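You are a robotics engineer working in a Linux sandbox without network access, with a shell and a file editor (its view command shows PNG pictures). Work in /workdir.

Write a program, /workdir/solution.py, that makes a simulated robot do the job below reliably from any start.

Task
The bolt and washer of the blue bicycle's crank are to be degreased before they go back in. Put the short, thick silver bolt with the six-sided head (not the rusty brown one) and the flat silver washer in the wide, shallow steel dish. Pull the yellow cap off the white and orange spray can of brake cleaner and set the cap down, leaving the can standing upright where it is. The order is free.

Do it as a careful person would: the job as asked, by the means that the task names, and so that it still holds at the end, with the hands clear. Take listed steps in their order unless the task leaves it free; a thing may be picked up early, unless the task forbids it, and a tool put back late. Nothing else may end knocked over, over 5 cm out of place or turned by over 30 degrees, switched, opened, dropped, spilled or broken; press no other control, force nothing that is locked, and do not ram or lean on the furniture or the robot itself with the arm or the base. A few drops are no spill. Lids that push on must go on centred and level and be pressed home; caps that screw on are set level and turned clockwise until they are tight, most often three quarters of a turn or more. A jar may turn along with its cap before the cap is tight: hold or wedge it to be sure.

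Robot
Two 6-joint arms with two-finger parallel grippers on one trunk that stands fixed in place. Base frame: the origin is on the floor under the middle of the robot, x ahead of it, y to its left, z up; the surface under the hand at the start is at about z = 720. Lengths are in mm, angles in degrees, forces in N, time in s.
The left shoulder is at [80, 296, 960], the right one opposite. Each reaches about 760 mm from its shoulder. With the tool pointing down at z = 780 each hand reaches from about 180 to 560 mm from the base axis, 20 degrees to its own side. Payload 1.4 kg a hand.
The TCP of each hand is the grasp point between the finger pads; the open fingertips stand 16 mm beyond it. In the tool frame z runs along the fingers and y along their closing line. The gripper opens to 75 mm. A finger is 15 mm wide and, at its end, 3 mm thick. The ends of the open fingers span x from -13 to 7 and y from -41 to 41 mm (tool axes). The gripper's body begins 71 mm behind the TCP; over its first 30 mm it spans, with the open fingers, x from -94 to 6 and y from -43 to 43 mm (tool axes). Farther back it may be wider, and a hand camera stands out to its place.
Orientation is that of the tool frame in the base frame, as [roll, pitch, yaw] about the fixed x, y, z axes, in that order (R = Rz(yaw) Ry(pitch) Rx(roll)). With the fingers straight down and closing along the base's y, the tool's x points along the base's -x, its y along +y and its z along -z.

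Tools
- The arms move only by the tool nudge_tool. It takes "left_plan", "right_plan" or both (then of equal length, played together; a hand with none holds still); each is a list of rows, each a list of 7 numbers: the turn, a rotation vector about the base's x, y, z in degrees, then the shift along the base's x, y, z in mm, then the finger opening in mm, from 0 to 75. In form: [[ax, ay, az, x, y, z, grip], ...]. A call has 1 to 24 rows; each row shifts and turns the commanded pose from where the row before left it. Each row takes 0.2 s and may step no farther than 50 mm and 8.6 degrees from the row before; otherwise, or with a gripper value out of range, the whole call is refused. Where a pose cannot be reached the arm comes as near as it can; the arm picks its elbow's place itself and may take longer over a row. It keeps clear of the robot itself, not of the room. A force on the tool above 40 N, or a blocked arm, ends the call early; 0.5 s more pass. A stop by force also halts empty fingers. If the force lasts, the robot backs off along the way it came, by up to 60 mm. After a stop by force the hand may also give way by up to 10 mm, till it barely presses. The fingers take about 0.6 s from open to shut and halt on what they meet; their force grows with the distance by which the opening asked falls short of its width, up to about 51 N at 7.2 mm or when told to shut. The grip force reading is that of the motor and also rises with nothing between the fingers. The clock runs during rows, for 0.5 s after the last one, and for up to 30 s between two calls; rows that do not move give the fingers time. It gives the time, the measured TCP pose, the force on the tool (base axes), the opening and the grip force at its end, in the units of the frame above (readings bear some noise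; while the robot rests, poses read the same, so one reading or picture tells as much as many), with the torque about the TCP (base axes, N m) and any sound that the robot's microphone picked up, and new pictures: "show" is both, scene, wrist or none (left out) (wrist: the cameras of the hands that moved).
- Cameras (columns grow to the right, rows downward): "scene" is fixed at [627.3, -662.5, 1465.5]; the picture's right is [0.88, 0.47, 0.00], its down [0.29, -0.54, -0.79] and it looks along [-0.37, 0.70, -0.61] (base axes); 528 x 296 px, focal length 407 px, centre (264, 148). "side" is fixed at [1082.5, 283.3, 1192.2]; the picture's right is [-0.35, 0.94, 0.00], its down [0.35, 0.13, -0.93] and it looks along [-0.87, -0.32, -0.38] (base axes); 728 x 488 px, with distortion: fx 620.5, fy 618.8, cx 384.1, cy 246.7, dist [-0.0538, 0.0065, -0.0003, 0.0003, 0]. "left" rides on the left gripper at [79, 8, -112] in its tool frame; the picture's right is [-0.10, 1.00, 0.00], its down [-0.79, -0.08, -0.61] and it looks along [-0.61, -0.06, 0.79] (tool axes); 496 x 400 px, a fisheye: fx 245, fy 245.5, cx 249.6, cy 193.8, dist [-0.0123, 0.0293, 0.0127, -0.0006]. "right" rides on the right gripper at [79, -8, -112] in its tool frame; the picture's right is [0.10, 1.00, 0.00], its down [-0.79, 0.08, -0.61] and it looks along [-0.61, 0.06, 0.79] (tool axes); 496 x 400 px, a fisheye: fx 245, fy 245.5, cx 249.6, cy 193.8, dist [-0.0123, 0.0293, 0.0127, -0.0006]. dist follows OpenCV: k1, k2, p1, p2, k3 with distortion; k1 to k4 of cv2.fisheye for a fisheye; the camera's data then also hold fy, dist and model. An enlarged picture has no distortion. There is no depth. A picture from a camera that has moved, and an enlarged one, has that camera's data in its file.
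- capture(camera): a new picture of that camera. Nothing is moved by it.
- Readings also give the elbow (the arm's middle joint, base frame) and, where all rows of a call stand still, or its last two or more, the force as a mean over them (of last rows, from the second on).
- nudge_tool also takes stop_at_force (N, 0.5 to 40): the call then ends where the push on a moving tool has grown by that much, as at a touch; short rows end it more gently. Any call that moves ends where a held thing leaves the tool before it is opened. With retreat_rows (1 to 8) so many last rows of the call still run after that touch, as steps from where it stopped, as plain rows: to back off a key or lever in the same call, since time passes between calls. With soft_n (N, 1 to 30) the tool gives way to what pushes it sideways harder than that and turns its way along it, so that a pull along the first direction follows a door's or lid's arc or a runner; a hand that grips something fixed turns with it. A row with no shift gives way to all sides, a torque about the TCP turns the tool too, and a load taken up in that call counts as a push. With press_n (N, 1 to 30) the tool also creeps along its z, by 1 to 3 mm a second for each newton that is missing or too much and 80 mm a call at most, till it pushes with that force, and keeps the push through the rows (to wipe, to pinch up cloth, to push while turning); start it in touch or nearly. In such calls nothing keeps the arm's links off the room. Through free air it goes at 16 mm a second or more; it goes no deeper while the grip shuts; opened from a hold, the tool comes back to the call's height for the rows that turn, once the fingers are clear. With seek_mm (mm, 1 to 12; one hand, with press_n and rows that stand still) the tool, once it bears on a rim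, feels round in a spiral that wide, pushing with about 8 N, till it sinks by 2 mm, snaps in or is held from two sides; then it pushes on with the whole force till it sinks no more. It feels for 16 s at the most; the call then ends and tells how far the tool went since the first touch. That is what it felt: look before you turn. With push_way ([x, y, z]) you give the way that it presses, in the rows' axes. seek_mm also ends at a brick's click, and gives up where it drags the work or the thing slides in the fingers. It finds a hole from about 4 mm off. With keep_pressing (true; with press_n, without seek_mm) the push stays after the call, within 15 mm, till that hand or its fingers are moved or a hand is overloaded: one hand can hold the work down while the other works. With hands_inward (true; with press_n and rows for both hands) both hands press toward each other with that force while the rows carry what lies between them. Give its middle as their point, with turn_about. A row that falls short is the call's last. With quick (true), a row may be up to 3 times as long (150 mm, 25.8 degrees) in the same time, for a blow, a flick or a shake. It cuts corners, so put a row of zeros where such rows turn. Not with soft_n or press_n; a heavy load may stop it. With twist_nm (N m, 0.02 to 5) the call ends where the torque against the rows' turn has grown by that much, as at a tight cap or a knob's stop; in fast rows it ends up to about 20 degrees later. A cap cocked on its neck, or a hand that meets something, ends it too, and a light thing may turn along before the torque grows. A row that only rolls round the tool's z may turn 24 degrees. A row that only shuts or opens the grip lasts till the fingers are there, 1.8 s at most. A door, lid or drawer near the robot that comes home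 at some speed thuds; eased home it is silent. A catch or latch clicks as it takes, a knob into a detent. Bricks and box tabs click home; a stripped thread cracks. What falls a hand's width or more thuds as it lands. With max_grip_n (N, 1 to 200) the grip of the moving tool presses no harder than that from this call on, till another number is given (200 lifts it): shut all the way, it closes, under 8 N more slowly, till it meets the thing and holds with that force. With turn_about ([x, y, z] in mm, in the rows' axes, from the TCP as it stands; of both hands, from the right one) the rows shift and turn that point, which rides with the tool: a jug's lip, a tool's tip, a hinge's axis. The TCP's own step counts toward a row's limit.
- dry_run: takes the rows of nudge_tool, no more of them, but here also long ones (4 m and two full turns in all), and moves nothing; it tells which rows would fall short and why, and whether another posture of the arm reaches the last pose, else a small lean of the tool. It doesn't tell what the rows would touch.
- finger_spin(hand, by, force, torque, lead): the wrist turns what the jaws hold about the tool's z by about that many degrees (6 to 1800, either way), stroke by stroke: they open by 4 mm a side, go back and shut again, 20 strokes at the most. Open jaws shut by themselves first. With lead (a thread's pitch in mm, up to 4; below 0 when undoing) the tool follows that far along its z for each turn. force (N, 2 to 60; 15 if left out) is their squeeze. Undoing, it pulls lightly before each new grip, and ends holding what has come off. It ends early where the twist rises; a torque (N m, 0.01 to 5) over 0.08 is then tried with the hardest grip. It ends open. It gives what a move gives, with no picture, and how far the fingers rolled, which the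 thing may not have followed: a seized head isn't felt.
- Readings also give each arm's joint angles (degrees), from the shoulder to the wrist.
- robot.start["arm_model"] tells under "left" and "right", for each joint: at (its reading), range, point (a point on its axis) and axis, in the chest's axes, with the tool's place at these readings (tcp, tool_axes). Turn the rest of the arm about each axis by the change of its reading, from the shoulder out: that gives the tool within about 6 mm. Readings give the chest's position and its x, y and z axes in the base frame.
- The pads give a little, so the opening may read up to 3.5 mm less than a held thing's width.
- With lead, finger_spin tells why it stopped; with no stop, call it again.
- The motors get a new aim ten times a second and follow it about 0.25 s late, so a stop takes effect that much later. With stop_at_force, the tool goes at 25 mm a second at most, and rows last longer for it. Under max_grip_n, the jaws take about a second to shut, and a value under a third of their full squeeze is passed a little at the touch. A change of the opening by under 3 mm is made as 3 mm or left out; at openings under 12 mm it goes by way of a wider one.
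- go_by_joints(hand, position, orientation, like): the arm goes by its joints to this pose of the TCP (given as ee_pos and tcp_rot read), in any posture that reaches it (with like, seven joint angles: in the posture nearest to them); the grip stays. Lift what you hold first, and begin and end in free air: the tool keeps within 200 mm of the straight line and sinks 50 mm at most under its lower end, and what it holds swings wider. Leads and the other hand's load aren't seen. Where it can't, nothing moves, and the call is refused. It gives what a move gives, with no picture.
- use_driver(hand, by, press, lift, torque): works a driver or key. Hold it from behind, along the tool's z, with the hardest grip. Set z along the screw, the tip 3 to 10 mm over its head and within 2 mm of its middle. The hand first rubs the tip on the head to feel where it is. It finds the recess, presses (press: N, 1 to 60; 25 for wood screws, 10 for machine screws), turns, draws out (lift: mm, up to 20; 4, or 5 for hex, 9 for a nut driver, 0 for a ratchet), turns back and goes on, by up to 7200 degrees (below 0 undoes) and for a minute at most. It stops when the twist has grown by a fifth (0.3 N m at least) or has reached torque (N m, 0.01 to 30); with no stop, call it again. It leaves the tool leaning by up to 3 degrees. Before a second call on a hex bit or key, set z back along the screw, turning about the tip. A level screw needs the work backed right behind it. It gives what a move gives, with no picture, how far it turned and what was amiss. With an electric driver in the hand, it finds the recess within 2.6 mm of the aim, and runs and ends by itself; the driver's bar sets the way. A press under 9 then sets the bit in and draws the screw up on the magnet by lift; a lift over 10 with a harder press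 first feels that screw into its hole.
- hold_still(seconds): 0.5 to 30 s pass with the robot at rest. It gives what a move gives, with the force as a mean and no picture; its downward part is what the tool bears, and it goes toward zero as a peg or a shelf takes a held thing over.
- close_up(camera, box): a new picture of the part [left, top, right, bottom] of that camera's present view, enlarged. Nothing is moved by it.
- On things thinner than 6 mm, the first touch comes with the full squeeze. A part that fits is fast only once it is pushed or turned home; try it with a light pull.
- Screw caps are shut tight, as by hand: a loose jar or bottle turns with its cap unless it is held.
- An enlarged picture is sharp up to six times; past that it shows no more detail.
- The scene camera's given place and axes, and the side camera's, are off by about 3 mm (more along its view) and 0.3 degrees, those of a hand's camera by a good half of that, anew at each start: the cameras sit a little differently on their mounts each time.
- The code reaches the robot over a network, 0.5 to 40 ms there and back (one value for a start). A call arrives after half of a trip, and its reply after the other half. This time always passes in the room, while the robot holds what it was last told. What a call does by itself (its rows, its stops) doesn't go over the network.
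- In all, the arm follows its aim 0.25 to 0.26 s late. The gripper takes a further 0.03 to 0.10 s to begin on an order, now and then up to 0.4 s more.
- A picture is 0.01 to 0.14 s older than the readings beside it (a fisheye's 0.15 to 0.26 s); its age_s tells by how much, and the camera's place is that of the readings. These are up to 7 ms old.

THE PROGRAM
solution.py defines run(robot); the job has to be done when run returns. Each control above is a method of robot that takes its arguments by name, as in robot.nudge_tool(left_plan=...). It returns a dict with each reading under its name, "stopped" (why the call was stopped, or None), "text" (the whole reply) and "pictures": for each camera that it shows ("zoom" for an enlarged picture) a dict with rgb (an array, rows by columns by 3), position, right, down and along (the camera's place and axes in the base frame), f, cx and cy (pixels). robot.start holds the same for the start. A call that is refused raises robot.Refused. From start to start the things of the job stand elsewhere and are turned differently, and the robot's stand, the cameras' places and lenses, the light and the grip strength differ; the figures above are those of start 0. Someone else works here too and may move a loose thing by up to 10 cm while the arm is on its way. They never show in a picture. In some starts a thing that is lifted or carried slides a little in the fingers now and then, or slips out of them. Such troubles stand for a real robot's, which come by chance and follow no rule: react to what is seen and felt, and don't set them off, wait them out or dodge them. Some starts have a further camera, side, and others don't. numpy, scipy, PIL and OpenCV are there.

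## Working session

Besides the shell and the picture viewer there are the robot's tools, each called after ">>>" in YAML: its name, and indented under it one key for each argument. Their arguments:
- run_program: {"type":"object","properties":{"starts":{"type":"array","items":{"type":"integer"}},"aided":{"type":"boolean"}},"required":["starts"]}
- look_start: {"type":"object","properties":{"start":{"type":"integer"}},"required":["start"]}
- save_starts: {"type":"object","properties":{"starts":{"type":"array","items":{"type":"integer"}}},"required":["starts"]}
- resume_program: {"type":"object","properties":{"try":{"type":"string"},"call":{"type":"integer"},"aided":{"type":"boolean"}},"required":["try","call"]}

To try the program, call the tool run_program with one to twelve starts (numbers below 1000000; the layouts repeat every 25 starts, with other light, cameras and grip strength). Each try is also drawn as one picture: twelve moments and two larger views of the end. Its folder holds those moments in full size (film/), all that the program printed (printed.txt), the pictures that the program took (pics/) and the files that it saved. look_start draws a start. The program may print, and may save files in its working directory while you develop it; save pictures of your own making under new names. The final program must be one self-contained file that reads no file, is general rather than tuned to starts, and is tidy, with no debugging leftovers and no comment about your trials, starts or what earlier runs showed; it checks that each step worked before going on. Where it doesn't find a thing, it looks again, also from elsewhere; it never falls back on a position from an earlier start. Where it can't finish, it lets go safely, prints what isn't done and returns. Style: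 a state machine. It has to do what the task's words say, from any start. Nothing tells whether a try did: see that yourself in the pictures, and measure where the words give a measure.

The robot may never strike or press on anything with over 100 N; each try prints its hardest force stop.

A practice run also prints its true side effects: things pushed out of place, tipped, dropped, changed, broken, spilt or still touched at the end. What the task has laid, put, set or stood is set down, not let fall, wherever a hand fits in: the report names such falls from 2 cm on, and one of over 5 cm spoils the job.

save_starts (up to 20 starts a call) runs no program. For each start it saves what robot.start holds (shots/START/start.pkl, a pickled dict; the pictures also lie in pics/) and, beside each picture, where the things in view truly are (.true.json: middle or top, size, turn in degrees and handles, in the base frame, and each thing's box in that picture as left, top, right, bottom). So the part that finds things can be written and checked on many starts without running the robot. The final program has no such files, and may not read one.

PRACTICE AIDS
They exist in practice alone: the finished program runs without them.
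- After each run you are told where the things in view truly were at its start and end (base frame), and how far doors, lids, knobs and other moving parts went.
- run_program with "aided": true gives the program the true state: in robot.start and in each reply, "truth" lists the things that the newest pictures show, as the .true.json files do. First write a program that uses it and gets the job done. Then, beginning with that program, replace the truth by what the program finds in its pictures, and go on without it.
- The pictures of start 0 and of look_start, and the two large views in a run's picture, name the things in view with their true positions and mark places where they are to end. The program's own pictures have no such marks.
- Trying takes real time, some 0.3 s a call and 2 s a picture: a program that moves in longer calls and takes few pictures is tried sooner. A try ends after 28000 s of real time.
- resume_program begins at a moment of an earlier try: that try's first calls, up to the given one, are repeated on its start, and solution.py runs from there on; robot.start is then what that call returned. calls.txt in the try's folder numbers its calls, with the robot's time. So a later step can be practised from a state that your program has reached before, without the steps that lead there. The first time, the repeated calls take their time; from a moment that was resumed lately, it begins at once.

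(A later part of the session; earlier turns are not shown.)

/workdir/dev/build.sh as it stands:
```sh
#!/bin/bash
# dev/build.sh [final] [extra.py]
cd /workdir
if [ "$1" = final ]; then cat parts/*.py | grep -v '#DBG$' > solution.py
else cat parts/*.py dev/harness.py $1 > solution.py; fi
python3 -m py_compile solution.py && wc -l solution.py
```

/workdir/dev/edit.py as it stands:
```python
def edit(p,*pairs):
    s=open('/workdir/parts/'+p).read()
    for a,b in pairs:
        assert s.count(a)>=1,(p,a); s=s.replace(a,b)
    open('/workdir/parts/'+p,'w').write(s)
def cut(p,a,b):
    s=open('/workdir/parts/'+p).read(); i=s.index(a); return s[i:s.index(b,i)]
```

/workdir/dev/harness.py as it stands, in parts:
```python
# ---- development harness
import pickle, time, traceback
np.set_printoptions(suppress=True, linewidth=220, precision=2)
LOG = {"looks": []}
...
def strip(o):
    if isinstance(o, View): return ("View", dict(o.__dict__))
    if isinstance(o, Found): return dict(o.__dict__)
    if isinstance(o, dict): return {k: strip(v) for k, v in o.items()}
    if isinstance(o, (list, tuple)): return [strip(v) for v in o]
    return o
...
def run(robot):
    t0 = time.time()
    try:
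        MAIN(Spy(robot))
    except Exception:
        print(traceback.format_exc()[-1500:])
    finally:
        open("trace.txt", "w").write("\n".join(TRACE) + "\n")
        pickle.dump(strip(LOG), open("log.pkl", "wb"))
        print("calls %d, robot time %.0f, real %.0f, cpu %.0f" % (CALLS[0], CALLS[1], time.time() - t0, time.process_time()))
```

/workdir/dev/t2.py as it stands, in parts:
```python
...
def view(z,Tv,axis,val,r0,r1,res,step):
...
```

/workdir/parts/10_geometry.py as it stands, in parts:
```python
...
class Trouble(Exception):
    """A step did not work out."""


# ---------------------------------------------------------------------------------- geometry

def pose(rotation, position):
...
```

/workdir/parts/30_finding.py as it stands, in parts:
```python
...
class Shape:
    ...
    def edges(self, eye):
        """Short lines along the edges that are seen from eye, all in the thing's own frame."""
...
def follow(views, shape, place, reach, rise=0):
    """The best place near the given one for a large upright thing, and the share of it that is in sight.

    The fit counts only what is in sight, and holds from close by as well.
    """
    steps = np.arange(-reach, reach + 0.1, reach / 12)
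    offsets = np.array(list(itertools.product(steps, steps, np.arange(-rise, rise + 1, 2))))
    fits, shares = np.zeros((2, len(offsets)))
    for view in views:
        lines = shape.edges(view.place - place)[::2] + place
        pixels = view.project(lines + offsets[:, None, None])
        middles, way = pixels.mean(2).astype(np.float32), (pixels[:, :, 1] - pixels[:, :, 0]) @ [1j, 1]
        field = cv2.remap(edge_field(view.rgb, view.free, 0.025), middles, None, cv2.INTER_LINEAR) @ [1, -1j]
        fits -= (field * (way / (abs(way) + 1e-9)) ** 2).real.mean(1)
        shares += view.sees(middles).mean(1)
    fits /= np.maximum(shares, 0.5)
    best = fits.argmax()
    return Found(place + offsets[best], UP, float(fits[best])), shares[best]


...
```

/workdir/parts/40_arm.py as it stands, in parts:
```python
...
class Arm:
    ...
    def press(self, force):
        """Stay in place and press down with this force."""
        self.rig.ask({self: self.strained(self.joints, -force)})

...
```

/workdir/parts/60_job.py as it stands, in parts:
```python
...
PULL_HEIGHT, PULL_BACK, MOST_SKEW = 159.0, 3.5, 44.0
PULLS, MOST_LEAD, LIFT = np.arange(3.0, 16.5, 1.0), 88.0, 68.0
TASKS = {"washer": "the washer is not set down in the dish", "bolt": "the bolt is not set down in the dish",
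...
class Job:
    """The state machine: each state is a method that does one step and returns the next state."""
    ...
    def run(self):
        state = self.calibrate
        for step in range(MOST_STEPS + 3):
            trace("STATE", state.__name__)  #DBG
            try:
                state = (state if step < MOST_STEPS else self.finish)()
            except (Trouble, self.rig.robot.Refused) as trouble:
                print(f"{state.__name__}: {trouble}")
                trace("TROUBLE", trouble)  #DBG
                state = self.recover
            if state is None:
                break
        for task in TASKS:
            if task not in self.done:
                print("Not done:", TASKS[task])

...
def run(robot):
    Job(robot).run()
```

```bash
cd /workdir && cat runs/031_start110/printed.txt | tail -32; tail -30 runs/031_start110/trace.txt
```

```text
olution.py", line 1837, in run
    MAIN(Spy(robot))
    ~~~~^^^^^^^^^^^^
  File "solution.py", line 1797, in run
    Job(robot).run()
    ~~~~~~~~~~~~~~^^
  File "solution.py", line 1266, in run
    state = (state if step < MOST_STEPS else self.finish)()
  File "solution.py", line 1603, in carry
    self.watch(arm)
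    ~~~~~~~~~~^^^^^
  File "solution.py", line 1322, in watch
    self.unsure = [name for name in ("can", "dish") if name in self.things and not self.track(name, views)]
                                                                                   ~~~~~~~~~~^^^^^^^^^^^^^
  File "solution.py", line 1309, in track
    other = follow_far(views, shape, place)
  File "solution.py", line 552, in follow_far
    return follow(views, shape, max(guesses, key=lambda found: found.fit).place, 12)[0]
                                ~~~^^^^^^^^^^^^^^^^^^^^^^^^^^^^^^^^^^^^^^
  File "solution.py", line 551, in <genexpr>
    guesses = (follow(views, shape, place + (x, y, 0), 24)[0] for x, y in itertools.product(range(-96, 97, 48), repeat=2))
               ~~~~~~^^^^^^^^^^^^^^^^^^^^^^^^^^^^^^^^^^^^^
  File "solution.py", line 541, in follow
    field = cv2.remap(edge_field(view.rgb, view.free, 0.025), middles, None, cv2.INTER_LINEAR) @ [1, -1j]
            ~~~~~~~~~^^^^^^^^^^^^^^^^^^^^^^^^^^^^^^^^^^^^^^^^^^^^^^^^^^^^^^^^^^^^^^^^^^^^^^^^^
cv2.error: OpenCV(4.12.0) /io/opencv/modules/imgproc/src/imgwarp.cpp:1703: error: (-215:Assertion failed) !_map1.empty() in function 'remap'


calls 181, robot time 160, real 582, cpu 136
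[166 147]    nudge right 2 [ 558.1 -118.1  764.7] F [-4.9 -1.5  1.2] w 38.00 g 0.10 
[166 147] creep right [ 1.19  0.48 -3.31] [0.28 0.1  0.  ]
[167 148]    nudge right 2 [ 558.3 -117.6  763.3] F [-3.6 -2.1  1.6] w 38.00 g 0.00 
[167 148] creep right [ 0.99 -0.02 -1.9 ] [ 0.17  0.18 -0.12]
[168 149]    nudge right 2 [ 557.6 -117.9  759.1] F [-9.6 -2.9  2.8] w 38.00 g 0.00 
[168 149] creep right [1.71 0.31 2.29] [ 0.32 -0.2  -0.1 ]
[169 149] locate right True [ 557.29 -116.48  756.44] [-0.3   0.7   0.13] [-0.28 -0.08 -0.18]
[170 149] track can <[ 478.7 -100.8  808. ] fit 0.47> 0.58
[170 149] track dish <[513. 269. 762.] fit 0.60> 1.00
[171 149] sight bolt <[ 561.2 -110.5  735.5] fit 0.68> [0.1 0.1 0. ] 1
[171 149] creep right [  2.11  -0.28 -11.84] [ 0.6  -0.11  0.08]
[172 152]    nudge right 2 [ 558.  -118.   755.3] F [-7.6 -2.4  1.8] w 38.00 g 0.00 
[172 152] creep right [ 1.71 -0.15 -8.03] [ 0.61 -0.21  0.19]
[173 153]    nudge right 2 [ 560.4 -117.5  753.3] F [-7.6 -1.9  1.6] w 38.00 g 0.10 
[173 153] creep right [-0.67 -0.62 -6.02] [ 0.58 -0.01  0.18]
[174 154]    nudge right 2 [ 559.7 -117.7  750.3] F [-5.8 -2.2  0.7] w 38.00 g 0.00 
[174 154] creep right [ 0.02 -0.4  -3.02] [ 0.6  -0.11  0.19]
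[175 155]    nudge right 2 [ 561.5 -117.1  748.5] F [-2.5 -1.5  1.1] w 38.00 g 0.00 
[175 155] creep right [-1.78 -0.98 -1.21] [0.46 0.17 0.16]
[176 156]    nudge right 2 [ 562.7 -116.7  748.6] F [-0.3  0.6  2.3] w 38.00 g 0.00 
[176 156] creep right [-3.   -1.38 -1.3 ] [0.41 0.57 0.16]
[177 157]    nudge right 2 [ 561.8 -117.5  746.2] F [7.  1.6 2. ] w 38.00 g 0.00 
[177 157] creep right [-2.1  -0.56  1.1 ] [0.42 0.47 0.16]
[177 157] STATE pinch
[177 157] down [ 2.1   0.56 -1.1  -0.02  0.4  -0.51]
[178 158]    nudge right 3 [ 561.6 -117.   746.4] F [3.6 1.3 1.6] w 17.10 g 55.00 
[179 160]    nudge right 7 [ 555.7 -119.4  772.2] F [-7.2 -1.6 -1.2] w 17.10 g 55.30 
[179 160] STATE carry
[180 160] locate right True [ 554.76 -115.63  769.68] [-0.53  2.23  0.1 ] [0.11 0.41 0.43]
[181 160] track can <[478.7 -99.8 808. ] fit 0.35> 0.71
```

```bash
cd /workdir && python3 - <<'EOF'
exec(open('dev/edit.py').read())
edit('30_finding.py',
('''        lines = shape.edges(view.place - place)[::2] + place
''','''        lines = shape.edges(view.place - place)[::2] + place
        if not len(lines):
            continue
'''))
edit('60_job.py',
('np.arange(3.0, 16.5, 1.0)','np.arange(4.0, 19.0, 2.0)'),
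('''            except (Trouble, self.rig.robot.Refused) as trouble:
''','''            except (Trouble, self.rig.robot.Refused, *BAD_DATA) as trouble:
                if not isinstance(trouble, Trouble): print(traceback.format_exc()[-900:])  #DBG
'''))
edit('10_geometry.py',
('''    """A step did not work out."""
''','''    """A step did not work out."""


BAD_DATA = (cv2.error, ValueError, LookupError)
'''))
EOF
dev/build.sh; cat dev/kin.py | head -50; cat dev/e8.py
```

```text
1872 solution.py
# ideal-kinematics test of the planning: kin.py first last [shuffle seed]
exec(open('dev/load.py').read())
import io,contextlib
TR=[]
def trace(*a): TR.append(' '.join(str(x) for x in a))
def keep(*a,**k): pass
class Ideal:
    class Refused(Exception): pass
    def __init__(s,n,world):
        s.start=Fake(n).start; s.world=world; s.held={}; s.job=None; s.worst=(99,''); s.lee=(99,''); s.rows=0; s.high=0
        s.cmd={a:pose(Rotation.from_euler('xyz',s.start[a+'_tcp_rot'],degrees=True).as_matrix(),s.start[a+'_ee_pos']) for a in('left','right')}
        s.w={'left':75.,'right':75.}; s.act=dict(s.cmd)
    def nudge_tool(s,**k):
        out={'stopped':None,'text':''}
        for a in('left','right'):
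            rows=k.get(a+'_plan')
            if not rows: continue
            arm=getattr(s.job.rig,a); assert len(rows)<=24; frames=[]
            for r in rows:
                r=np.array(r); assert np.linalg.norm(r[:3])<8.6 and np.linalg.norm(r[3:6])<50; s.rows+=1
                s.cmd[a]=moved(s.cmd[a],r[:6]); p=s.cmd[a].copy()
                pts=carry(p,np.vstack([hand_balls(s.w[a])[len(HAND_BALLS):,:3],arm.load[:,:3]]))
                fl=TABLE+(DISH_FLOOR if apart(p[:3,3],s.world['dish'])<63 else 0)
                p[2,3]+=max(0,fl-pts[:,2].min()); s.act[a]=p; frames.append(p)
                if r[6]>0:
                    s.w[a]=r[6]
                    if a in s.held:
                        n,off=s.held.pop(a)
                        if n!='can':
                            q=carry(p,off[None])[0]; s.world[n]=np.r_[q[:2],fl+LOOSE[n].lies[0][0]]
                elif a not in s.held:
                    n=min(s.world,key=lambda n:np.linalg.norm(s.world[n]-p[:3,3])+99*(n=='dish'))
                    s.w[a]={'washer':18,'bolt':13,'can':65,'cap':65}[n]; s.held[a]=(n,carry(np.linalg.inv(p),s.world[n][None])[0])
            g,l=s.job.room.clearance(arm,np.array([pose_stance(f) for f in frames]),s.w[a],'can' if s.job.now in('hold_can','grip_cap','pull_cap','lift_cap') else s.job.task if s.job.now in ('descend','pinch','set_down','approach') else None)
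            s.worst=min(s.worst,(round(g.min(),1),s.job.now+' '+a)); s.lee=min(s.lee,(round(l.min(),1),s.job.now+' '+a))
            if len(arm.load) and s.job.task!='cap': s.high=max(s.high,max(f[2,3] for f in frames)-TABLE)
            out.update({a+'_ee_pos':p[:3,3],a+'_tcp_rot':Rotation.from_matrix(p[:3,:3]).as_euler('xyz',degrees=True),a+'_gripper_width':s.w[a]})
        return out
class Bare:
    unlike=0
    def highest(s,v,p,r): return np.where((p[...,0]>270+r)&(p[...,0]<560-r),.1,.6)
class T(Job):
    def calibrate(s):
        s.rig.map=Bare(); s.rig.look=lambda arm:type('V',(),{'located':True,'place':(arm.pose@arm.mount)[:3,3]}); s.rig.left.sightings=[1]; return s.survey
    def survey(s):
        for a in s.rig.arms: s.go(a,own(a,LOOKOUTS[0]))
        for n in s.missing(): s.things[n]=Found(s.rig.robot.world[n].copy(),AX.get(n,UP),1.)
        return s.choose
    def watch(s,arm): return type('V',(),{'place':(arm.pose@arm.mount)[:3,3]})
    def sight(s,v,r=0):
class Faulty(Job):
    def slip(self):
        arm=self.arm; print("INJECTED slip of",self.task,"at",arm.stance.round())
        self.faults.pop(self.task)
        arm.grip=float(arm.width+4 if self.task=="cap" else arm.width+9); arm.play(arm.still(2))
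        for a in self.rig.arms: a.strain(a.joints)
        arm.grip=0.0; arm.play(arm.still(3)); raise Trouble("slip")
    def lift_cap(self):
        if self.faults.get("cap")=="lift": self.slip()
        return Job.lift_cap(self)
    def carry(self):
        f=self.faults.get(self.task)
        if f=="carry":
            self.watch(self.arm); route=self.room.route(self.arm,shifted(self.destination(),up=45)); self.arm.move(route[:max(1,int(len(route)*self.rng.uniform(.3,.9)))])
        if f: self.slip()
        return Job.carry(self)
def MAIN(robot):
    J=Faulty(robot); J.rng=np.random.default_rng(int(abs(robot.start["left_ee_pos"][0])*10))
    J.faults={"cap":"lift","bolt":J.rng.choice(["lift","carry"]),"washer":J.rng.choice(["lift","carry","",""])}
    J.run()
```

>>> run_program:
  starts: [110,131,132,144,141,113,115,117,118,120,122,124]

```text
start 110: the simulator could not run this start; take another

start 131: the simulator could not run this start; take another

start 132: the simulator could not run this start; take another

start 144: the simulator could not run this start; take another

start 141: the simulator could not run this start; take another

start 113: the simulator could not run this start; take another

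start 115: the simulator could not run this start; take another

start 117: the simulator could not run this start; take another

start 118: the simulator could not run this start; take another

start 120: the simulator could not run this start; take another

start 122: the simulator could not run this start; take another

start 124: the program ran to its end; ended at 354 s after 314 calls; force stops 0; side effects: none; picture: runs/042_start124/film.png
truly, at the start (base frame, mm): crank bolt middle [318.0, -249.0, 732.0], turned -67.0 degrees; parts dish middle [356.0, 268.0, 741.0], turned -51.0 degrees; 22 mm washer middle [347.0, 35.0, 721.0], turned 80.0 degrees; brake cleaner can middle [409.0, -80.0, 801.0], turned -53.0 degrees; lid middle [409.0, -80.0, 873.0], turned -53.0 degrees; screwdriver middle [658.0, 160.0, 728.0], turned -152.0 degrees; pliers handle middle [627.0, -214.0, 725.0], turned to 0.0 degrees (shut 0.0, open 28.0); black pliers middle [625.0, -225.0, 725.0], turned 10.0 degrees; pliers handle middle [618.0, -270.0, 726.0], turned to 0.0 degrees (shut 0.0, open 28.0); 13 mm spanner middle [591.0, -340.0, 723.0], turned -177.0 degrees; red pliers middle [623.0, -292.0, 726.0], turned 2.0 degrees
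truly, at the end (base frame, mm): crank bolt middle [347.0, 256.0, 746.0], turned -22.0 degrees; parts dish middle [356.0, 268.0, 741.0], turned -51.0 degrees; 22 mm washer middle [376.0, 268.0, 735.0], turned 117.0 degrees; brake cleaner can middle [409.0, -80.0, 801.0], turned -53.0 degrees; open tin middle [280.0, -540.0, 757.0], turned -90.0 degrees; lid middle [429.0, -204.0, 743.0], turned -113.0 degrees; pedal middle [363.0, -691.0, 730.0], turned -10.0 degrees; 13 mm spanner middle [591.0, -340.0, 723.0], turned -177.0 degrees; pedal platform middle [360.0, -704.0, 730.0], turned to 0.0 degrees (shut 0.0, open 360.0); red pliers middle [623.0, -292.0, 726.0], turned 2.0 degrees; pliers handle middle [618.0, -270.0, 726.0], turned to 0.0 degrees (shut 0.0, open 28.0)
truly, parts that move: pliers handle turns from 0 (shut) to 28 (open) degrees: 0 at the start, 0 to 0 on the way, 0 at the end; pliers handle turns from 0 (shut) to 28 (open) degrees: 0 at the start, 0 to 0 on the way, 0 at the end; pedal platform turns from 0 (shut) to 360 (open) degrees: 0 at the start, 0 to 0 on the way, 0 at the end; pliers handle turns from 0 (shut) to 28 (open) degrees: 0 at the start, 0 to 0 on the way, 0 at the end
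calls 314, robot time 354, real 1406, cpu 222
```

```bash
cd /workdir; ls runs | tail -8; ls -la runs/042_* | head -40; free -m; df -h /workdir /tmp; du -sh runs; ps aux --sort=-rss | head -8
```

```text
042_start118
042_start120
042_start122
042_start124
042_start131
042_start132
042_start141
042_start144
runs/042_start110:
total 108
drwxr-xr-x   4 agent agent  4096 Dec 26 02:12 .
drwxr-xr-x 108 agent agent  4096 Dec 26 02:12 ..
drwxr-xr-x   2 agent agent  4096 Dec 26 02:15 .link
drwxr-xr-x   2 agent agent  4096 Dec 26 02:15 pics
-rw-r--r--   1 agent agent     0 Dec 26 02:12 printed.txt
-rw-r--r--   1 agent agent 91825 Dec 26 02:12 solution.py

runs/042_start113:
total 108
drwxr-xr-x   4 agent agent  4096 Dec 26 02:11 .
drwxr-xr-x 108 agent agent  4096 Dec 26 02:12 ..
drwxr-xr-x   2 agent agent  4096 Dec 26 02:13 .link
drwxr-xr-x   2 agent agent  4096 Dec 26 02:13 pics
-rw-r--r--   1 agent agent     0 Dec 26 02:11 printed.txt
-rw-r--r--   1 agent agent 91825 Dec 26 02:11 solution.py

runs/042_start115:
total 108
drwxr-xr-x   4 agent agent  4096 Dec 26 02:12 .
drwxr-xr-x 108 agent agent  4096 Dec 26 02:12 ..
drwxr-xr-x   2 agent agent  4096 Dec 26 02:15 .link
drwxr-xr-x   2 agent agent  4096 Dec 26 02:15 pics
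-rw-r--r--   1 agent agent     0 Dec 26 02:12 printed.txt
-rw-r--r--   1 agent agent 91825 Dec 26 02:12 solution.py

runs/042_start117:
total 108
drwxr-xr-x   4 agent agent  4096 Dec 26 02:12 .
drwxr-xr-x 108 agent agent  4096 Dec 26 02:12 ..
drwxr-xr-x   2 agent agent  4096 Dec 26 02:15 .link
drwxr-xr-x   2 agent agent  4096 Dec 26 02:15 pics
-rw-r--r--   1 agent agent     0 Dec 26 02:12 printed.txt
-rw-r--r--   1 agent agent 91825 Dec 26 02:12 solution.py

runs/042_start118:
total 108
drwxr-xr-x   4 agent agent  4096 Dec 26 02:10 .
drwxr-xr-x 108 agent agent  4096 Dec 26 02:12 ..
               total        used        free      shared  buff/cache   available
Mem:            3984         377        3458          13         395        3607
Swap:              0           0           0
Filesystem      Size  Used Avail Use% Mounted on
/dev/vda        252G   18G   64G  22% /
/dev/vda        252G   18G   64G  22% /
16G	runs
USER       PID %CPU %MEM    VSZ   RSS TTY      STAT START   TIME COMMAND
root         1  0.5  0.3  66172 14344 ?        S<Ll Dec25   2:32 /process_api --firecracker-init --addr 0.0.0.0:2024 --max-ws-buffer-size 32768 --block-local-connections --log-vsock-port 5002 --control-vsock-port 5001 --listen-vsock-port 2024 --tcp-readiness-only --auth-required
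agent    32368  0.0  0.1   7112  4216 ?        R    02:35   0:00 ps aux --sort=-rss
agent      444  0.0  0.0   6044  3280 ?        Ss   Dec25   0:00 bash /dev/fd/3
agent    32357  0.0  0.0   6044  3280 ?        S    02:35   0:00 bash /dev/fd/3
agent    32369  0.0  0.0   7696  3200 ?        S    02:35   0:00 head -8
agent    32358  0.0  0.0   5784  2792 ?        S    02:35   0:00 bash /dev/fd/3
```

```bash
cd /workdir && for d in runs/042_*; do echo $d $(ls $d/pics | wc -l) $(ls -t --time-style=+%T -l $d/pics | sed -n 2p | awk '{print $6,$7}'); done; dmesg 2>/dev/null | tail -5
```

```text
runs/042_start110 154 00:00:00 000_left.json
runs/042_start113 142 00:00:00 000_left.json
runs/042_start115 158 00:00:00 000_left.json
runs/042_start117 150 00:00:00 000_left.json
runs/042_start118 148 00:00:00 000_left.json
runs/042_start120 150 00:00:00 000_left.json
runs/042_start122 150 00:00:00 000_left.json
runs/042_start124 304 00:00:00 000_left.json
runs/042_start131 146 00:00:00 000_left.json
runs/042_start132 142 00:00:00 000_left.json
runs/042_start141 156 00:00:00 000_left.json
runs/042_start144 150 00:00:00 000_left.json
```

```bash
cd /workdir && python3 - <<'EOF'
s=open('dev/harness.py').read()
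s=s.replace('import pickle, time, traceback','import pickle, time, traceback, resource')
s=s.replace('''        pickle.dump(strip(LOG)''','''        print("peak MB", resource.getrusage(0).ru_maxrss // 1024, end=" ")
        pickle.dump(strip(LOG)''')
open('dev/harness.py','w').write(s)
s=open('dev/e8.py').read()
s=s.replace("for a in self.rig.arms: a.strain(a.joints)","for a in self.rig.arms: a.press(0.0)")
open('dev/e8.py','w').write(s)
EOF
dev/build.sh; rm -rf runs/0[01]* runs/042_start1{10,13,15,17,18,20,22,31,32,41,44}; du -sh runs
(for i in $(seq 1 100); do free -m | awk 'NR==2{print strftime("%T"),$3,$7}'; sleep 10; done > /tmp/mem.txt 2>&1 &) 
```

```text
1873 solution.py
6.7G	runs
```

>>> run_program:
  starts: [110,131,132,144,141,113]

```text
start 110: the program ran to its end; ended at 490 s after 462 calls; force stops 0; side effects: none; picture: runs/043_start110/film.png
truly, at the start (base frame, mm): crank bolt middle [560.0, -112.0, 732.0], turned 152.0 degrees; parts dish middle [512.0, 266.0, 741.0], turned -111.0 degrees; 22 mm washer middle [435.0, 70.0, 721.0], turned -154.0 degrees; brake cleaner can middle [479.0, -102.0, 801.0], turned 86.0 degrees; open tin middle [330.0, -490.0, 757.0], turned -90.0 degrees; lid middle [479.0, -102.0, 873.0], turned 86.0 degrees; pedal middle [413.0, -641.0, 730.0], turned -10.0 degrees; pedal platform middle [410.0, -654.0, 730.0], turned to 0.0 degrees (shut 0.0, open 360.0)
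truly, at the end (base frame, mm): crank bolt middle [532.0, 264.0, 742.0], turned 145.0 degrees; parts dish middle [512.0, 266.0, 741.0], turned -111.0 degrees; 22 mm washer middle [495.0, 266.0, 735.0], turned -125.0 degrees; brake cleaner can middle [479.0, -102.0, 801.0], turned 86.0 degrees; open tin middle [330.0, -490.0, 757.0], turned -90.0 degrees; lid middle [447.0, -198.0, 743.0], turned 19.0 degrees; pedal middle [413.0, -641.0, 730.0], turned -10.0 degrees; pedal platform middle [410.0, -654.0, 730.0], turned to 0.0 degrees (shut 0.0, open 360.0); 13 mm spanner middle [641.0, -290.0, 723.0], turned -177.0 degrees
truly, parts that move: pedal platform turns from 0 (shut) to 360 (open) degrees: 0 at the start, 0 to 0 on the way, 0 at the end; pliers handle turns from 0 (shut) to 28 (open) degrees: 0 at the start, 0 to 0 on the way, 0 at the end; pliers handle turns from 0 (shut) to 28 (open) degrees: 0 at the start, 0 to 0 on the way, 0 at the end; pliers handle turns from 0 (shut) to 28 (open) degrees: 0 at the start, 0 to 0 on the way, 0 at the end
approach: the bolt is not where it was
peak MB 670 calls 462, robot time 490, real 932, cpu 317

start 131: the program ran to its end; ended at 331 s after 306 calls; force stops 0; side effects: none; picture: runs/043_start131/film.png
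truly, at the start (base frame, mm): crank bolt middle [393.0, -171.0, 732.0], turned 53.0 degrees; parts dish middle [535.0, 141.0, 741.0], turned 65.0 degrees; 22 mm washer middle [371.0, 121.0, 721.0], turned 101.0 degrees; brake cleaner can middle [477.0, -28.0, 801.0], turned -98.0 degrees; lid middle [477.0, -28.0, 873.0], turned -98.0 degrees
truly, at the end (base frame, mm): crank bolt middle [570.0, 140.0, 746.0], turned 104.0 degrees; parts dish middle [535.0, 141.0, 741.0], turned 65.0 degrees; 22 mm washer middle [522.0, 140.0, 735.0], turned 103.0 degrees; brake cleaner can middle [477.0, -28.0, 801.0], turned -98.0 degrees; open tin middle [380.0, -540.0, 757.0], turned -90.0 degrees; pedal middle [463.0, -691.0, 730.0], turned -10.0 degrees; pedal platform middle [460.0, -704.0, 730.0], turned to 0.0 degrees (shut 0.0, open 360.0); lid middle [421.0, 55.0, 743.0], turned -42.0 degrees
truly, parts that move: pliers handle turns from 0 (shut) to 28 (open) degrees: 0 at the start, 0 to 0 on the way, 0 at the end; pliers handle turns from 0 (shut) to 28 (open) degrees: 0 at the start, 0 to 0 on the way, 0 at the end; pedal platform turns from 0 (shut) to 360 (open) degrees: 0 at the start, 0 to 0 on the way, 0 at the end; pliers handle turns from 0 (shut) to 28 (open) degrees: 0 at the start, 0 to 0 on the way, 0 at the end
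peak MB 600 calls 306, robot time 330, real 598, cpu 143

start 132: the program ran to its end; ended at 328 s after 304 calls; force stops 0; side effects: none; picture: runs/043_start132/film.png
truly, at the start (base frame, mm): crank bolt middle [559.0, -217.0, 732.0], turned 20.0 degrees; parts dish middle [471.0, 198.0, 741.0], turned 155.0 degrees; 22 mm washer middle [389.0, 15.0, 721.0], turned 23.0 degrees; brake cleaner can middle [666.0, -16.0, 801.0], turned 120.0 degrees; open tin middle [380.0, -540.0, 757.0], turned -90.0 degrees; pedal middle [463.0, -691.0, 730.0], turned -10.0 degrees; pedal platform middle [460.0, -704.0, 730.0], turned to 0.0 degrees (shut 0.0, open 360.0); lid middle [666.0, -16.0, 873.0], turned 120.0 degrees
truly, at the end (base frame, mm): crank bolt middle [459.0, 216.0, 745.0], turned 152.0 degrees; parts dish middle [471.0, 198.0, 741.0], turned 155.0 degrees; 22 mm washer middle [452.0, 196.0, 735.0], turned 46.0 degrees; brake cleaner can middle [667.0, -16.0, 801.0], turned 120.0 degrees; open tin middle [380.0, -540.0, 757.0], turned -90.0 degrees; pedal middle [463.0, -691.0, 730.0], turned -10.0 degrees; pedal platform middle [460.0, -704.0, 730.0], turned to 0.0 degrees (shut 0.0, open 360.0)
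truly, parts that move: pedal platform turns from 0 (shut) to 360 (open) degrees: 0 at the start, 0 to 0 on the way, 0 at the end; pliers handle turns from 0 (shut) to 28 (open) degrees: 0 at the start, 0 to 0 on the way, 0 at the end; pliers handle turns from 0 (shut) to 28 (open) degrees: 0 at the start, 0 to 0 on the way, 0 at the end; pliers handle turns from 0 (shut) to 28 (open) degrees: 0 at the start, 0 to 0 on the way, 0 at the end
peak MB 584 calls 304, robot time 328, real 644, cpu 171

start 144: the program ran to its end; ended at 336 s after 311 calls; force stops 0; side effects: none; picture: runs/043_start144/film.png
truly, at the start (base frame, mm): crank bolt middle [368.0, -225.0, 732.0], turned 88.0 degrees; parts dish middle [538.0, 224.0, 741.0], turned 121.0 degrees; 22 mm washer middle [562.0, 56.0, 721.0], turned -1.0 degrees; brake cleaner can middle [459.0, -43.0, 801.0], turned 17.0 degrees; lid middle [459.0, -43.0, 873.0], turned 17.0 degrees; open tin middle [380.0, -540.0, 757.0], turned -90.0 degrees; pedal middle [463.0, -691.0, 730.0], turned -10.0 degrees; pedal platform middle [460.0, -704.0, 730.0], turned to 0.0 degrees (shut 0.0, open 360.0)
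truly, at the end (base frame, mm): crank bolt middle [523.0, 225.0, 746.0], turned 138.0 degrees; parts dish middle [538.0, 224.0, 741.0], turned 121.0 degrees; 22 mm washer middle [564.0, 223.0, 735.0], turned -5.0 degrees; brake cleaner can middle [461.0, -43.0, 801.0], turned 17.0 degrees; open tin middle [380.0, -540.0, 757.0], turned -90.0 degrees; lid middle [441.0, -139.0, 743.0], turned -47.0 degrees; pedal middle [463.0, -691.0, 730.0], turned -10.0 degrees; pedal platform middle [460.0, -704.0, 730.0], turned to 0.0 degrees (shut 0.0, open 360.0)
truly, parts that move: pedal platform turns from 0 (shut) to 360 (open) degrees: 0 at the start, 0 to 0 on the way, 0 at the end; pliers handle turns from 0 (shut) to 28 (open) degrees: 0 at the start, 0 to 0 on the way, 0 at the end; pliers handle turns from 0 (shut) to 28 (open) degrees: 0 at the start, 0 to 0 on the way, 0 at the end; pliers handle turns from 0 (shut) to 28 (open) degrees: 0 at the start, 0 to 0 on the way, 0 at the end
peak MB 630 calls 311, robot time 336, real 623, cpu 146

start 141: the program ran to its end; ended at 327 s after 310 calls; force stops 0; side effects: none; picture: runs/043_start141/film.png
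truly, at the start (base frame, mm): crank bolt middle [367.0, -114.0, 732.0], turned 153.0 degrees; parts dish middle [391.0, 223.0, 741.0], turned 125.0 degrees; 22 mm washer middle [240.0, 152.0, 721.0], turned 53.0 degrees; brake cleaner can middle [512.0, 63.0, 801.0], turned -120.0 degrees; lid middle [512.0, 63.0, 873.0], turned -120.0 degrees; screwdriver middle [658.0, 161.0, 728.0], turned -152.0 degrees
truly, at the end (base frame, mm): crank bolt middle [327.0, 226.0, 746.0], turned 175.0 degrees; parts dish middle [317.0, 241.0, 741.0], turned 128.0 degrees; 22 mm washer middle [307.0, 256.0, 735.0], turned 113.0 degrees; brake cleaner can middle [512.0, 63.0, 801.0], turned -121.0 degrees; open tin middle [280.0, -540.0, 757.0], turned -90.0 degrees; pedal middle [363.0, -691.0, 730.0], turned -10.0 degrees; 13 mm spanner middle [591.0, -340.0, 723.0], turned -177.0 degrees; pedal platform middle [360.0, -704.0, 730.0], turned to 0.0 degrees (shut 0.0, open 360.0); red pliers middle [623.0, -292.0, 726.0], turned 2.0 degrees; grease brush middle [338.0, 748.0, 726.0], turned -6.0 degrees; lid middle [609.0, 218.0, 743.0], turned -34.0 degrees; pliers handle middle [618.0, -270.0, 726.0], turned to 0.0 degrees (shut 0.0, open 28.0)
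truly, parts that move: pliers handle turns from 0 (shut) to 28 (open) degrees: 0 at the start, 0 to 0 on the way, 0 at the end; pliers handle turns from 0 (shut) to 28 (open) degrees: 0 at the start, 0 to 0 on the way, 0 at the end; pedal platform turns from 0 (shut) to 360 (open) degrees: 0 at the start, 0 to 0 on the way, 0 at the end; pliers handle turns from 0 (shut) to 28 (open) degrees: 0 at the start, 0 to 0 on the way, 0 at the end
peak MB 645 calls 310, robot time 327, real 663, cpu 167

start 113: the program ran to its end; ended at 414 s after 395 calls; force stops 0; side effects: none; picture: runs/043_start113/film.png
truly, at the start (base frame, mm): crank bolt middle [483.0, -62.0, 732.0], turned 60.0 degrees; parts dish middle [430.0, 242.0, 741.0], turned -174.0 degrees; 22 mm washer middle [437.0, 67.0, 721.0], turned 108.0 degrees; brake cleaner can middle [592.0, -17.0, 801.0], turned 79.0 degrees; open tin middle [330.0, -490.0, 757.0], turned -90.0 degrees; pedal middle [413.0, -641.0, 730.0], turned -10.0 degrees; pedal platform middle [410.0, -654.0, 730.0], turned to 0.0 degrees (shut 0.0, open 360.0); lid middle [592.0, -17.0, 873.0], turned 79.0 degrees
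truly, at the end (base frame, mm): crank bolt middle [446.0, 240.0, 742.0], turned 92.0 degrees; parts dish middle [430.0, 242.0, 741.0], turned -174.0 degrees; 22 mm washer middle [407.0, 240.0, 735.0], turned 112.0 degrees; brake cleaner can middle [592.0, -17.0, 801.0], turned 79.0 degrees; open tin middle [330.0, -490.0, 757.0], turned -90.0 degrees; pedal middle [413.0, -641.0, 730.0], turned -10.0 degrees; pedal platform middle [410.0, -654.0, 730.0], turned to 0.0 degrees (shut 0.0, open 360.0); 13 mm spanner middle [641.0, -290.0, 723.0], turned -177.0 degrees
truly, parts that move: pedal platform turns from 0 (shut) to 360 (open) degrees: 0 at the start, 0 to 0 on the way, 0 at the end; pliers handle turns from 0 (shut) to 28 (open) degrees: 0 at the start, 0 to 0 on the way, 0 at the end; pliers handle turns from 0 (shut) to 28 (open) degrees: 0 at the start, 0 to 0 on the way, 0 at the end; pliers handle turns from 0 (shut) to 28 (open) degrees: 0 at the start, 0 to 0 on the way, 0 at the end; sliding jaw slides from 0 (shut) to 30 (open) mm: 24 at the start, 24 to 24 on the way, 24 at the end
approach: the bolt is not where it was
peak MB 635 calls 395, robot time 414, real 844, cpu 278
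```

```bash
cd /workdir && cat > dev/rec.py <<'EOF'
class Rec:
    def __init__(s,robot):
        s._r=robot; s.start=robot.start; s.Refused=robot.Refused; s.f=open("replies.pkl","wb"); pickle.dump(dict(robot.start),s.f)
    def __getattr__(s,name):
        f=getattr(s._r,name)
        def call(**k):
            r=f(**k); pickle.dump((name,k,dict(r)),s.f); s.f.flush(); return r
        return call
def MAIN(robot):
    Job(Rec(robot)).run()
EOF
dev/build.sh dev/rec.py
```

```text
1883 solution.py
```

>>> run_program:
  starts: [115,117,118,120,122]

```text
start 115: the program ran to its end; ended at 351 s after 322 calls; force stops 0; side effects: none; picture: runs/044_start115/film.png
truly, at the start (base frame, mm): crank bolt middle [433.0, -260.0, 732.0], turned -180.0 degrees; parts dish middle [426.0, 252.0, 741.0], turned -117.0 degrees; 22 mm washer middle [282.0, 104.0, 721.0], turned -33.0 degrees; brake cleaner can middle [502.0, -123.0, 801.0], turned -11.0 degrees; lid middle [502.0, -123.0, 873.0], turned -11.0 degrees; pliers handle middle [627.0, -264.0, 725.0], turned to 0.0 degrees (shut 0.0, open 28.0); black pliers middle [625.0, -275.0, 725.0], turned 10.0 degrees; screwdriver middle [658.0, 110.0, 728.0], turned -152.0 degrees
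truly, at the end (base frame, mm): crank bolt middle [434.0, 231.0, 745.0], turned 112.0 degrees; parts dish middle [426.0, 252.0, 741.0], turned -117.0 degrees; 22 mm washer middle [409.0, 250.0, 735.0], turned -7.0 degrees; brake cleaner can middle [502.0, -123.0, 801.0], turned -10.0 degrees; open tin middle [280.0, -590.0, 757.0], turned -90.0 degrees; lid middle [400.0, -158.0, 743.0], turned -74.0 degrees; 13 mm spanner middle [591.0, -390.0, 723.0], turned -177.0 degrees; grease brush middle [338.0, 698.0, 726.0], turned -6.0 degrees; red pliers middle [622.0, -342.0, 726.0], turned 2.0 degrees; pedal middle [363.0, -741.0, 730.0], turned -10.0 degrees; pliers handle middle [618.0, -320.0, 726.0], turned to 0.0 degrees (shut 0.0, open 28.0); pedal platform middle [360.0, -754.0, 730.0], turned to 0.0 degrees (shut 0.0, open 360.0); black pliers middle [625.0, -275.0, 725.0], turned 10.0 degrees; pliers handle middle [627.0, -264.0, 725.0], turned to 0.0 degrees (shut 0.0, open 28.0)
truly, parts that move: pliers handle turns from 0 (shut) to 28 (open) degrees: 0 at the start, 0 to 0 on the way, 0 at the end; pliers handle turns from 0 (shut) to 28 (open) degrees: 0 at the start, 0 to 0 on the way, 0 at the end; pliers handle turns from 0 (shut) to 28 (open) degrees: 0 at the start, 0 to 0 on the way, 0 at the end; pedal platform turns from 0 (shut) to 360 (open) degrees: 0 at the start, 0 to 0 on the way, 0 at the end; twist shifter turns from 0 (shut) to 100 (open) degrees: 0 at the start, 0 to 0 on the way, 0 at the end; bell lever turns from 0 (shut) to 35 (open) degrees: -0 at the start, -0 to -0 on the way, -0 at the end; rear brake lever turns from 0 (shut) to 20 (open) degrees: -0 at the start, -0 to -0 on the way, -0 at the end
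peak MB 658 calls 322, robot time 351, real 650, cpu 177

start 117: the program ran to its end; ended at 339 s after 313 calls; force stops 0; side effects: none; picture: runs/044_start117/film.png
truly, at the start (base frame, mm): crank bolt middle [373.0, -102.0, 732.0], turned -35.0 degrees; parts dish middle [398.0, 294.0, 741.0], turned -174.0 degrees; 22 mm washer middle [298.0, 190.0, 721.0], turned -32.0 degrees; brake cleaner can middle [531.0, 94.0, 801.0], turned -172.0 degrees; open tin middle [280.0, -540.0, 757.0], turned -90.0 degrees; lid middle [531.0, 94.0, 873.0], turned -172.0 degrees; pedal middle [363.0, -691.0, 730.0], turned -10.0 degrees; 13 mm spanner middle [591.0, -340.0, 723.0], turned -177.0 degrees; pedal platform middle [360.0, -704.0, 730.0], turned to 0.0 degrees (shut 0.0, open 360.0); screwdriver middle [658.0, 160.0, 728.0], turned -152.0 degrees; red pliers middle [623.0, -292.0, 726.0], turned 2.0 degrees; pliers handle middle [618.0, -270.0, 726.0], turned to 0.0 degrees (shut 0.0, open 28.0)
truly, at the end (base frame, mm): crank bolt middle [416.0, 298.0, 746.0], turned 16.0 degrees; parts dish middle [398.0, 294.0, 741.0], turned -174.0 degrees; 22 mm washer middle [383.0, 295.0, 735.0], turned -1.0 degrees; brake cleaner can middle [532.0, 95.0, 801.0], turned -172.0 degrees; open tin middle [280.0, -540.0, 757.0], turned -90.0 degrees; lid middle [432.0, 136.0, 743.0], turned -112.0 degrees; pedal middle [363.0, -691.0, 730.0], turned -10.0 degrees; 13 mm spanner middle [591.0, -340.0, 723.0], turned -177.0 degrees; pedal platform middle [360.0, -704.0, 730.0], turned to 0.0 degrees (shut 0.0, open 360.0); red pliers middle [623.0, -292.0, 726.0], turned 2.0 degrees; pliers handle middle [618.0, -270.0, 726.0], turned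 to 0.0 degrees (shut 0.0, open 28.0); grease brush middle [338.0, 748.0, 726.0], turned -6.0 degrees
truly, parts that move: pedal platform turns from 0 (shut) to 360 (open) degrees: 0 at the start, 0 to 0 on the way, 0 at the end; pliers handle turns from 0 (shut) to 28 (open) degrees: 0 at the start, 0 to 0 on the way, 0 at the end; pliers handle turns from 0 (shut) to 28 (open) degrees: 0 at the start, 0 to 0 on the way, 0 at the end; pliers handle turns from 0 (shut) to 28 (open) degrees: 0 at the start, 0 to 0 on the way, 0 at the end; twist shifter turns from 0 (shut) to 100 (open) degrees: 0 at the start, 0 to 0 on the way, 0 at the end
peak MB 646 calls 313, robot time 339, real 659, cpu 182

start 118: the program ran to its end; ended at 330 s after 299 calls; force stops 0; side effects: none; picture: runs/044_start118/film.png
truly, at the start (base frame, mm): crank bolt middle [444.0, -46.0, 732.0], turned -8.0 degrees; parts dish middle [472.0, 275.0, 741.0], turned 80.0 degrees; 22 mm washer middle [366.0, 93.0, 721.0], turned -11.0 degrees; brake cleaner can middle [535.0, 37.0, 801.0], turned -107.0 degrees; open tin middle [330.0, -540.0, 757.0], turned -90.0 degrees; lid middle [535.0, 37.0, 873.0], turned -107.0 degrees; pedal middle [413.0, -691.0, 730.0], turned -10.0 degrees; pedal platform middle [410.0, -704.0, 730.0], turned to 0.0 degrees (shut 0.0, open 360.0); screwdriver middle [708.0, 160.0, 728.0], turned -152.0 degrees; 13 mm spanner middle [641.0, -340.0, 723.0], turned -177.0 degrees
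truly, at the end (base frame, mm): crank bolt middle [501.0, 275.0, 746.0], turned 31.0 degrees; parts dish middle [472.0, 275.0, 741.0], turned 81.0 degrees; 22 mm washer middle [459.0, 275.0, 735.0], turned -4.0 degrees; brake cleaner can middle [537.0, 38.0, 801.0], turned -107.0 degrees; open tin middle [330.0, -540.0, 757.0], turned -90.0 degrees; pedal middle [413.0, -691.0, 730.0], turned -10.0 degrees; lid middle [450.0, 98.0, 743.0], turned -40.0 degrees; pedal platform middle [410.0, -704.0, 730.0], turned to 0.0 degrees (shut 0.0, open 360.0); 13 mm spanner middle [641.0, -340.0, 723.0], turned -177.0 degrees; grease brush middle [388.0, 748.0, 726.0], turned -6.0 degrees
truly, parts that move: pedal platform turns from 0 (shut) to 360 (open) degrees: 0 at the start, 0 to 0 on the way, 0 at the end; pliers handle turns from 0 (shut) to 28 (open) degrees: 0 at the start, 0 to 0 on the way, 0 at the end; pliers handle turns from 0 (shut) to 28 (open) degrees: 0 at the start, 0 to 0 on the way, 0 at the end; pliers handle turns from 0 (shut) to 28 (open) degrees: 0 at the start, 0 to 0 on the way, 0 at the end; twist shifter turns from 0 (shut) to 100 (open) degrees: 0 at the start, 0 to 0 on the way, 0 at the end
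peak MB 595 calls 299, robot time 330, real 683, cpu 206

start 120: the program ran to its end; ended at 427 s after 419 calls; force stops 0; side effects: none; picture: runs/044_start120/film.png
truly, at the start (base frame, mm): crank bolt middle [476.0, -116.0, 732.0], turned -126.0 degrees; parts dish middle [469.0, 306.0, 741.0], turned 105.0 degrees; 22 mm washer middle [256.0, 164.0, 721.0], turned 77.0 degrees; brake cleaner can middle [546.0, 83.0, 801.0], turned 6.0 degrees; open tin middle [280.0, -490.0, 757.0], turned -90.0 degrees; lid middle [546.0, 83.0, 873.0], turned 6.0 degrees; pedal middle [363.0, -641.0, 730.0], turned -10.0 degrees; pedal platform middle [360.0, -654.0, 730.0], turned to 0.0 degrees (shut 0.0, open 360.0); 13 mm spanner middle [591.0, -290.0, 723.0], turned -177.0 degrees; screwdriver middle [658.0, 210.0, 728.0], turned -152.0 degrees; red pliers middle [623.0, -242.0, 726.0], turned 2.0 degrees
truly, at the end (base frame, mm): crank bolt middle [504.0, 307.0, 746.0], turned -81.0 degrees; parts dish middle [469.0, 306.0, 741.0], turned 105.0 degrees; 22 mm washer middle [456.0, 307.0, 735.0], turned -180.0 degrees; brake cleaner can middle [547.0, 84.0, 801.0], turned 6.0 degrees; open tin middle [280.0, -490.0, 757.0], turned -90.0 degrees; pedal middle [363.0, -641.0, 730.0], turned -10.0 degrees; pedal platform middle [360.0, -654.0, 730.0], turned to 0.0 degrees (shut 0.0, open 360.0); lid middle [460.0, 138.0, 743.0], turned 60.0 degrees; 13 mm spanner middle [591.0, -290.0, 723.0], turned -177.0 degrees
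truly, parts that move: pedal platform turns from 0 (shut) to 360 (open) degrees: 0 at the start, 0 to 0 on the way, 0 at the end; pliers handle turns from 0 (shut) to 28 (open) degrees: 0 at the start, 0 to 0 on the way, 0 at the end; pliers handle turns from 0 (shut) to 28 (open) degrees: 0 at the start, 0 to 0 on the way, 0 at the end; pliers handle turns from 0 (shut) to 28 (open) degrees: 0 at the start, 0 to 0 on the way, 0 at the end
pinch: a move was stopped: stopped in row 3 (left hand): the held thing left the tool; the commanded pose is now the measured one
peak MB 708 calls 419, robot time 427, real 784, cpu 229

start 122: the program ran to its end; ended at 330 s after 313 calls; force stops 0; side effects: none; picture: runs/044_start122/film.png
truly, at the start (base frame, mm): crank bolt middle [330.0, -110.0, 732.0], turned -2.0 degrees; parts dish middle [398.0, 254.0, 741.0], turned -30.0 degrees; 22 mm washer middle [386.0, 61.0, 721.0], turned 79.0 degrees; brake cleaner can middle [484.0, -73.0, 801.0], turned 123.0 degrees; lid middle [484.0, -73.0, 873.0], turned 123.0 degrees; screwdriver middle [658.0, 160.0, 728.0], turned -152.0 degrees; pliers handle middle [627.0, -214.0, 725.0], turned to 0.0 degrees (shut 0.0, open 28.0); black pliers middle [625.0, -225.0, 725.0], turned 10.0 degrees; pliers handle middle [618.0, -270.0, 726.0], turned to 0.0 degrees (shut 0.0, open 28.0); 13 mm spanner middle [591.0, -340.0, 723.0], turned -177.0 degrees; red pliers middle [623.0, -292.0, 726.0], turned 2.0 degrees
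truly, at the end (base frame, mm): crank bolt middle [419.0, 253.0, 746.0], turned 45.0 degrees; parts dish middle [398.0, 254.0, 741.0], turned -30.0 degrees; 22 mm washer middle [381.0, 256.0, 735.0], turned 114.0 degrees; brake cleaner can middle [484.0, -73.0, 801.0], turned 123.0 degrees; open tin middle [280.0, -540.0, 757.0], turned -90.0 degrees; lid middle [465.0, -200.0, 743.0], turned 49.0 degrees; pedal middle [363.0, -691.0, 730.0], turned -10.0 degrees; 13 mm spanner middle [591.0, -340.0, 723.0], turned -177.0 degrees; pedal platform middle [360.0, -704.0, 730.0], turned to 0.0 degrees (shut 0.0, open 360.0); red pliers middle [623.0, -292.0, 726.0], turned 2.0 degrees; pliers handle middle [618.0, -270.0, 726.0], turned to 0.0 degrees (shut 0.0, open 28.0); grease brush middle [338.0, 748.0, 726.0], turned -6.0 degrees
truly, parts that move: pliers handle turns from 0 (shut) to 28 (open) degrees: 0 at the start, 0 to 0 on the way, 0 at the end; pliers handle turns from 0 (shut) to 28 (open) degrees: 0 at the start, 0 to 0 on the way, 0 at the end; pedal platform turns from 0 (shut) to 360 (open) degrees: 0 at the start, 0 to 0 on the way, 0 at the end; pliers handle turns from 0 (shut) to 28 (open) degrees: 0 at the start, 0 to 0 on the way, 0 at the end; sliding jaw slides from 0 (shut) to 30 (open) mm: 24 at the start, 24 to 24 on the way, 24 at the end
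peak MB 681 calls 313, robot time 330, real 666, cpu 175
```

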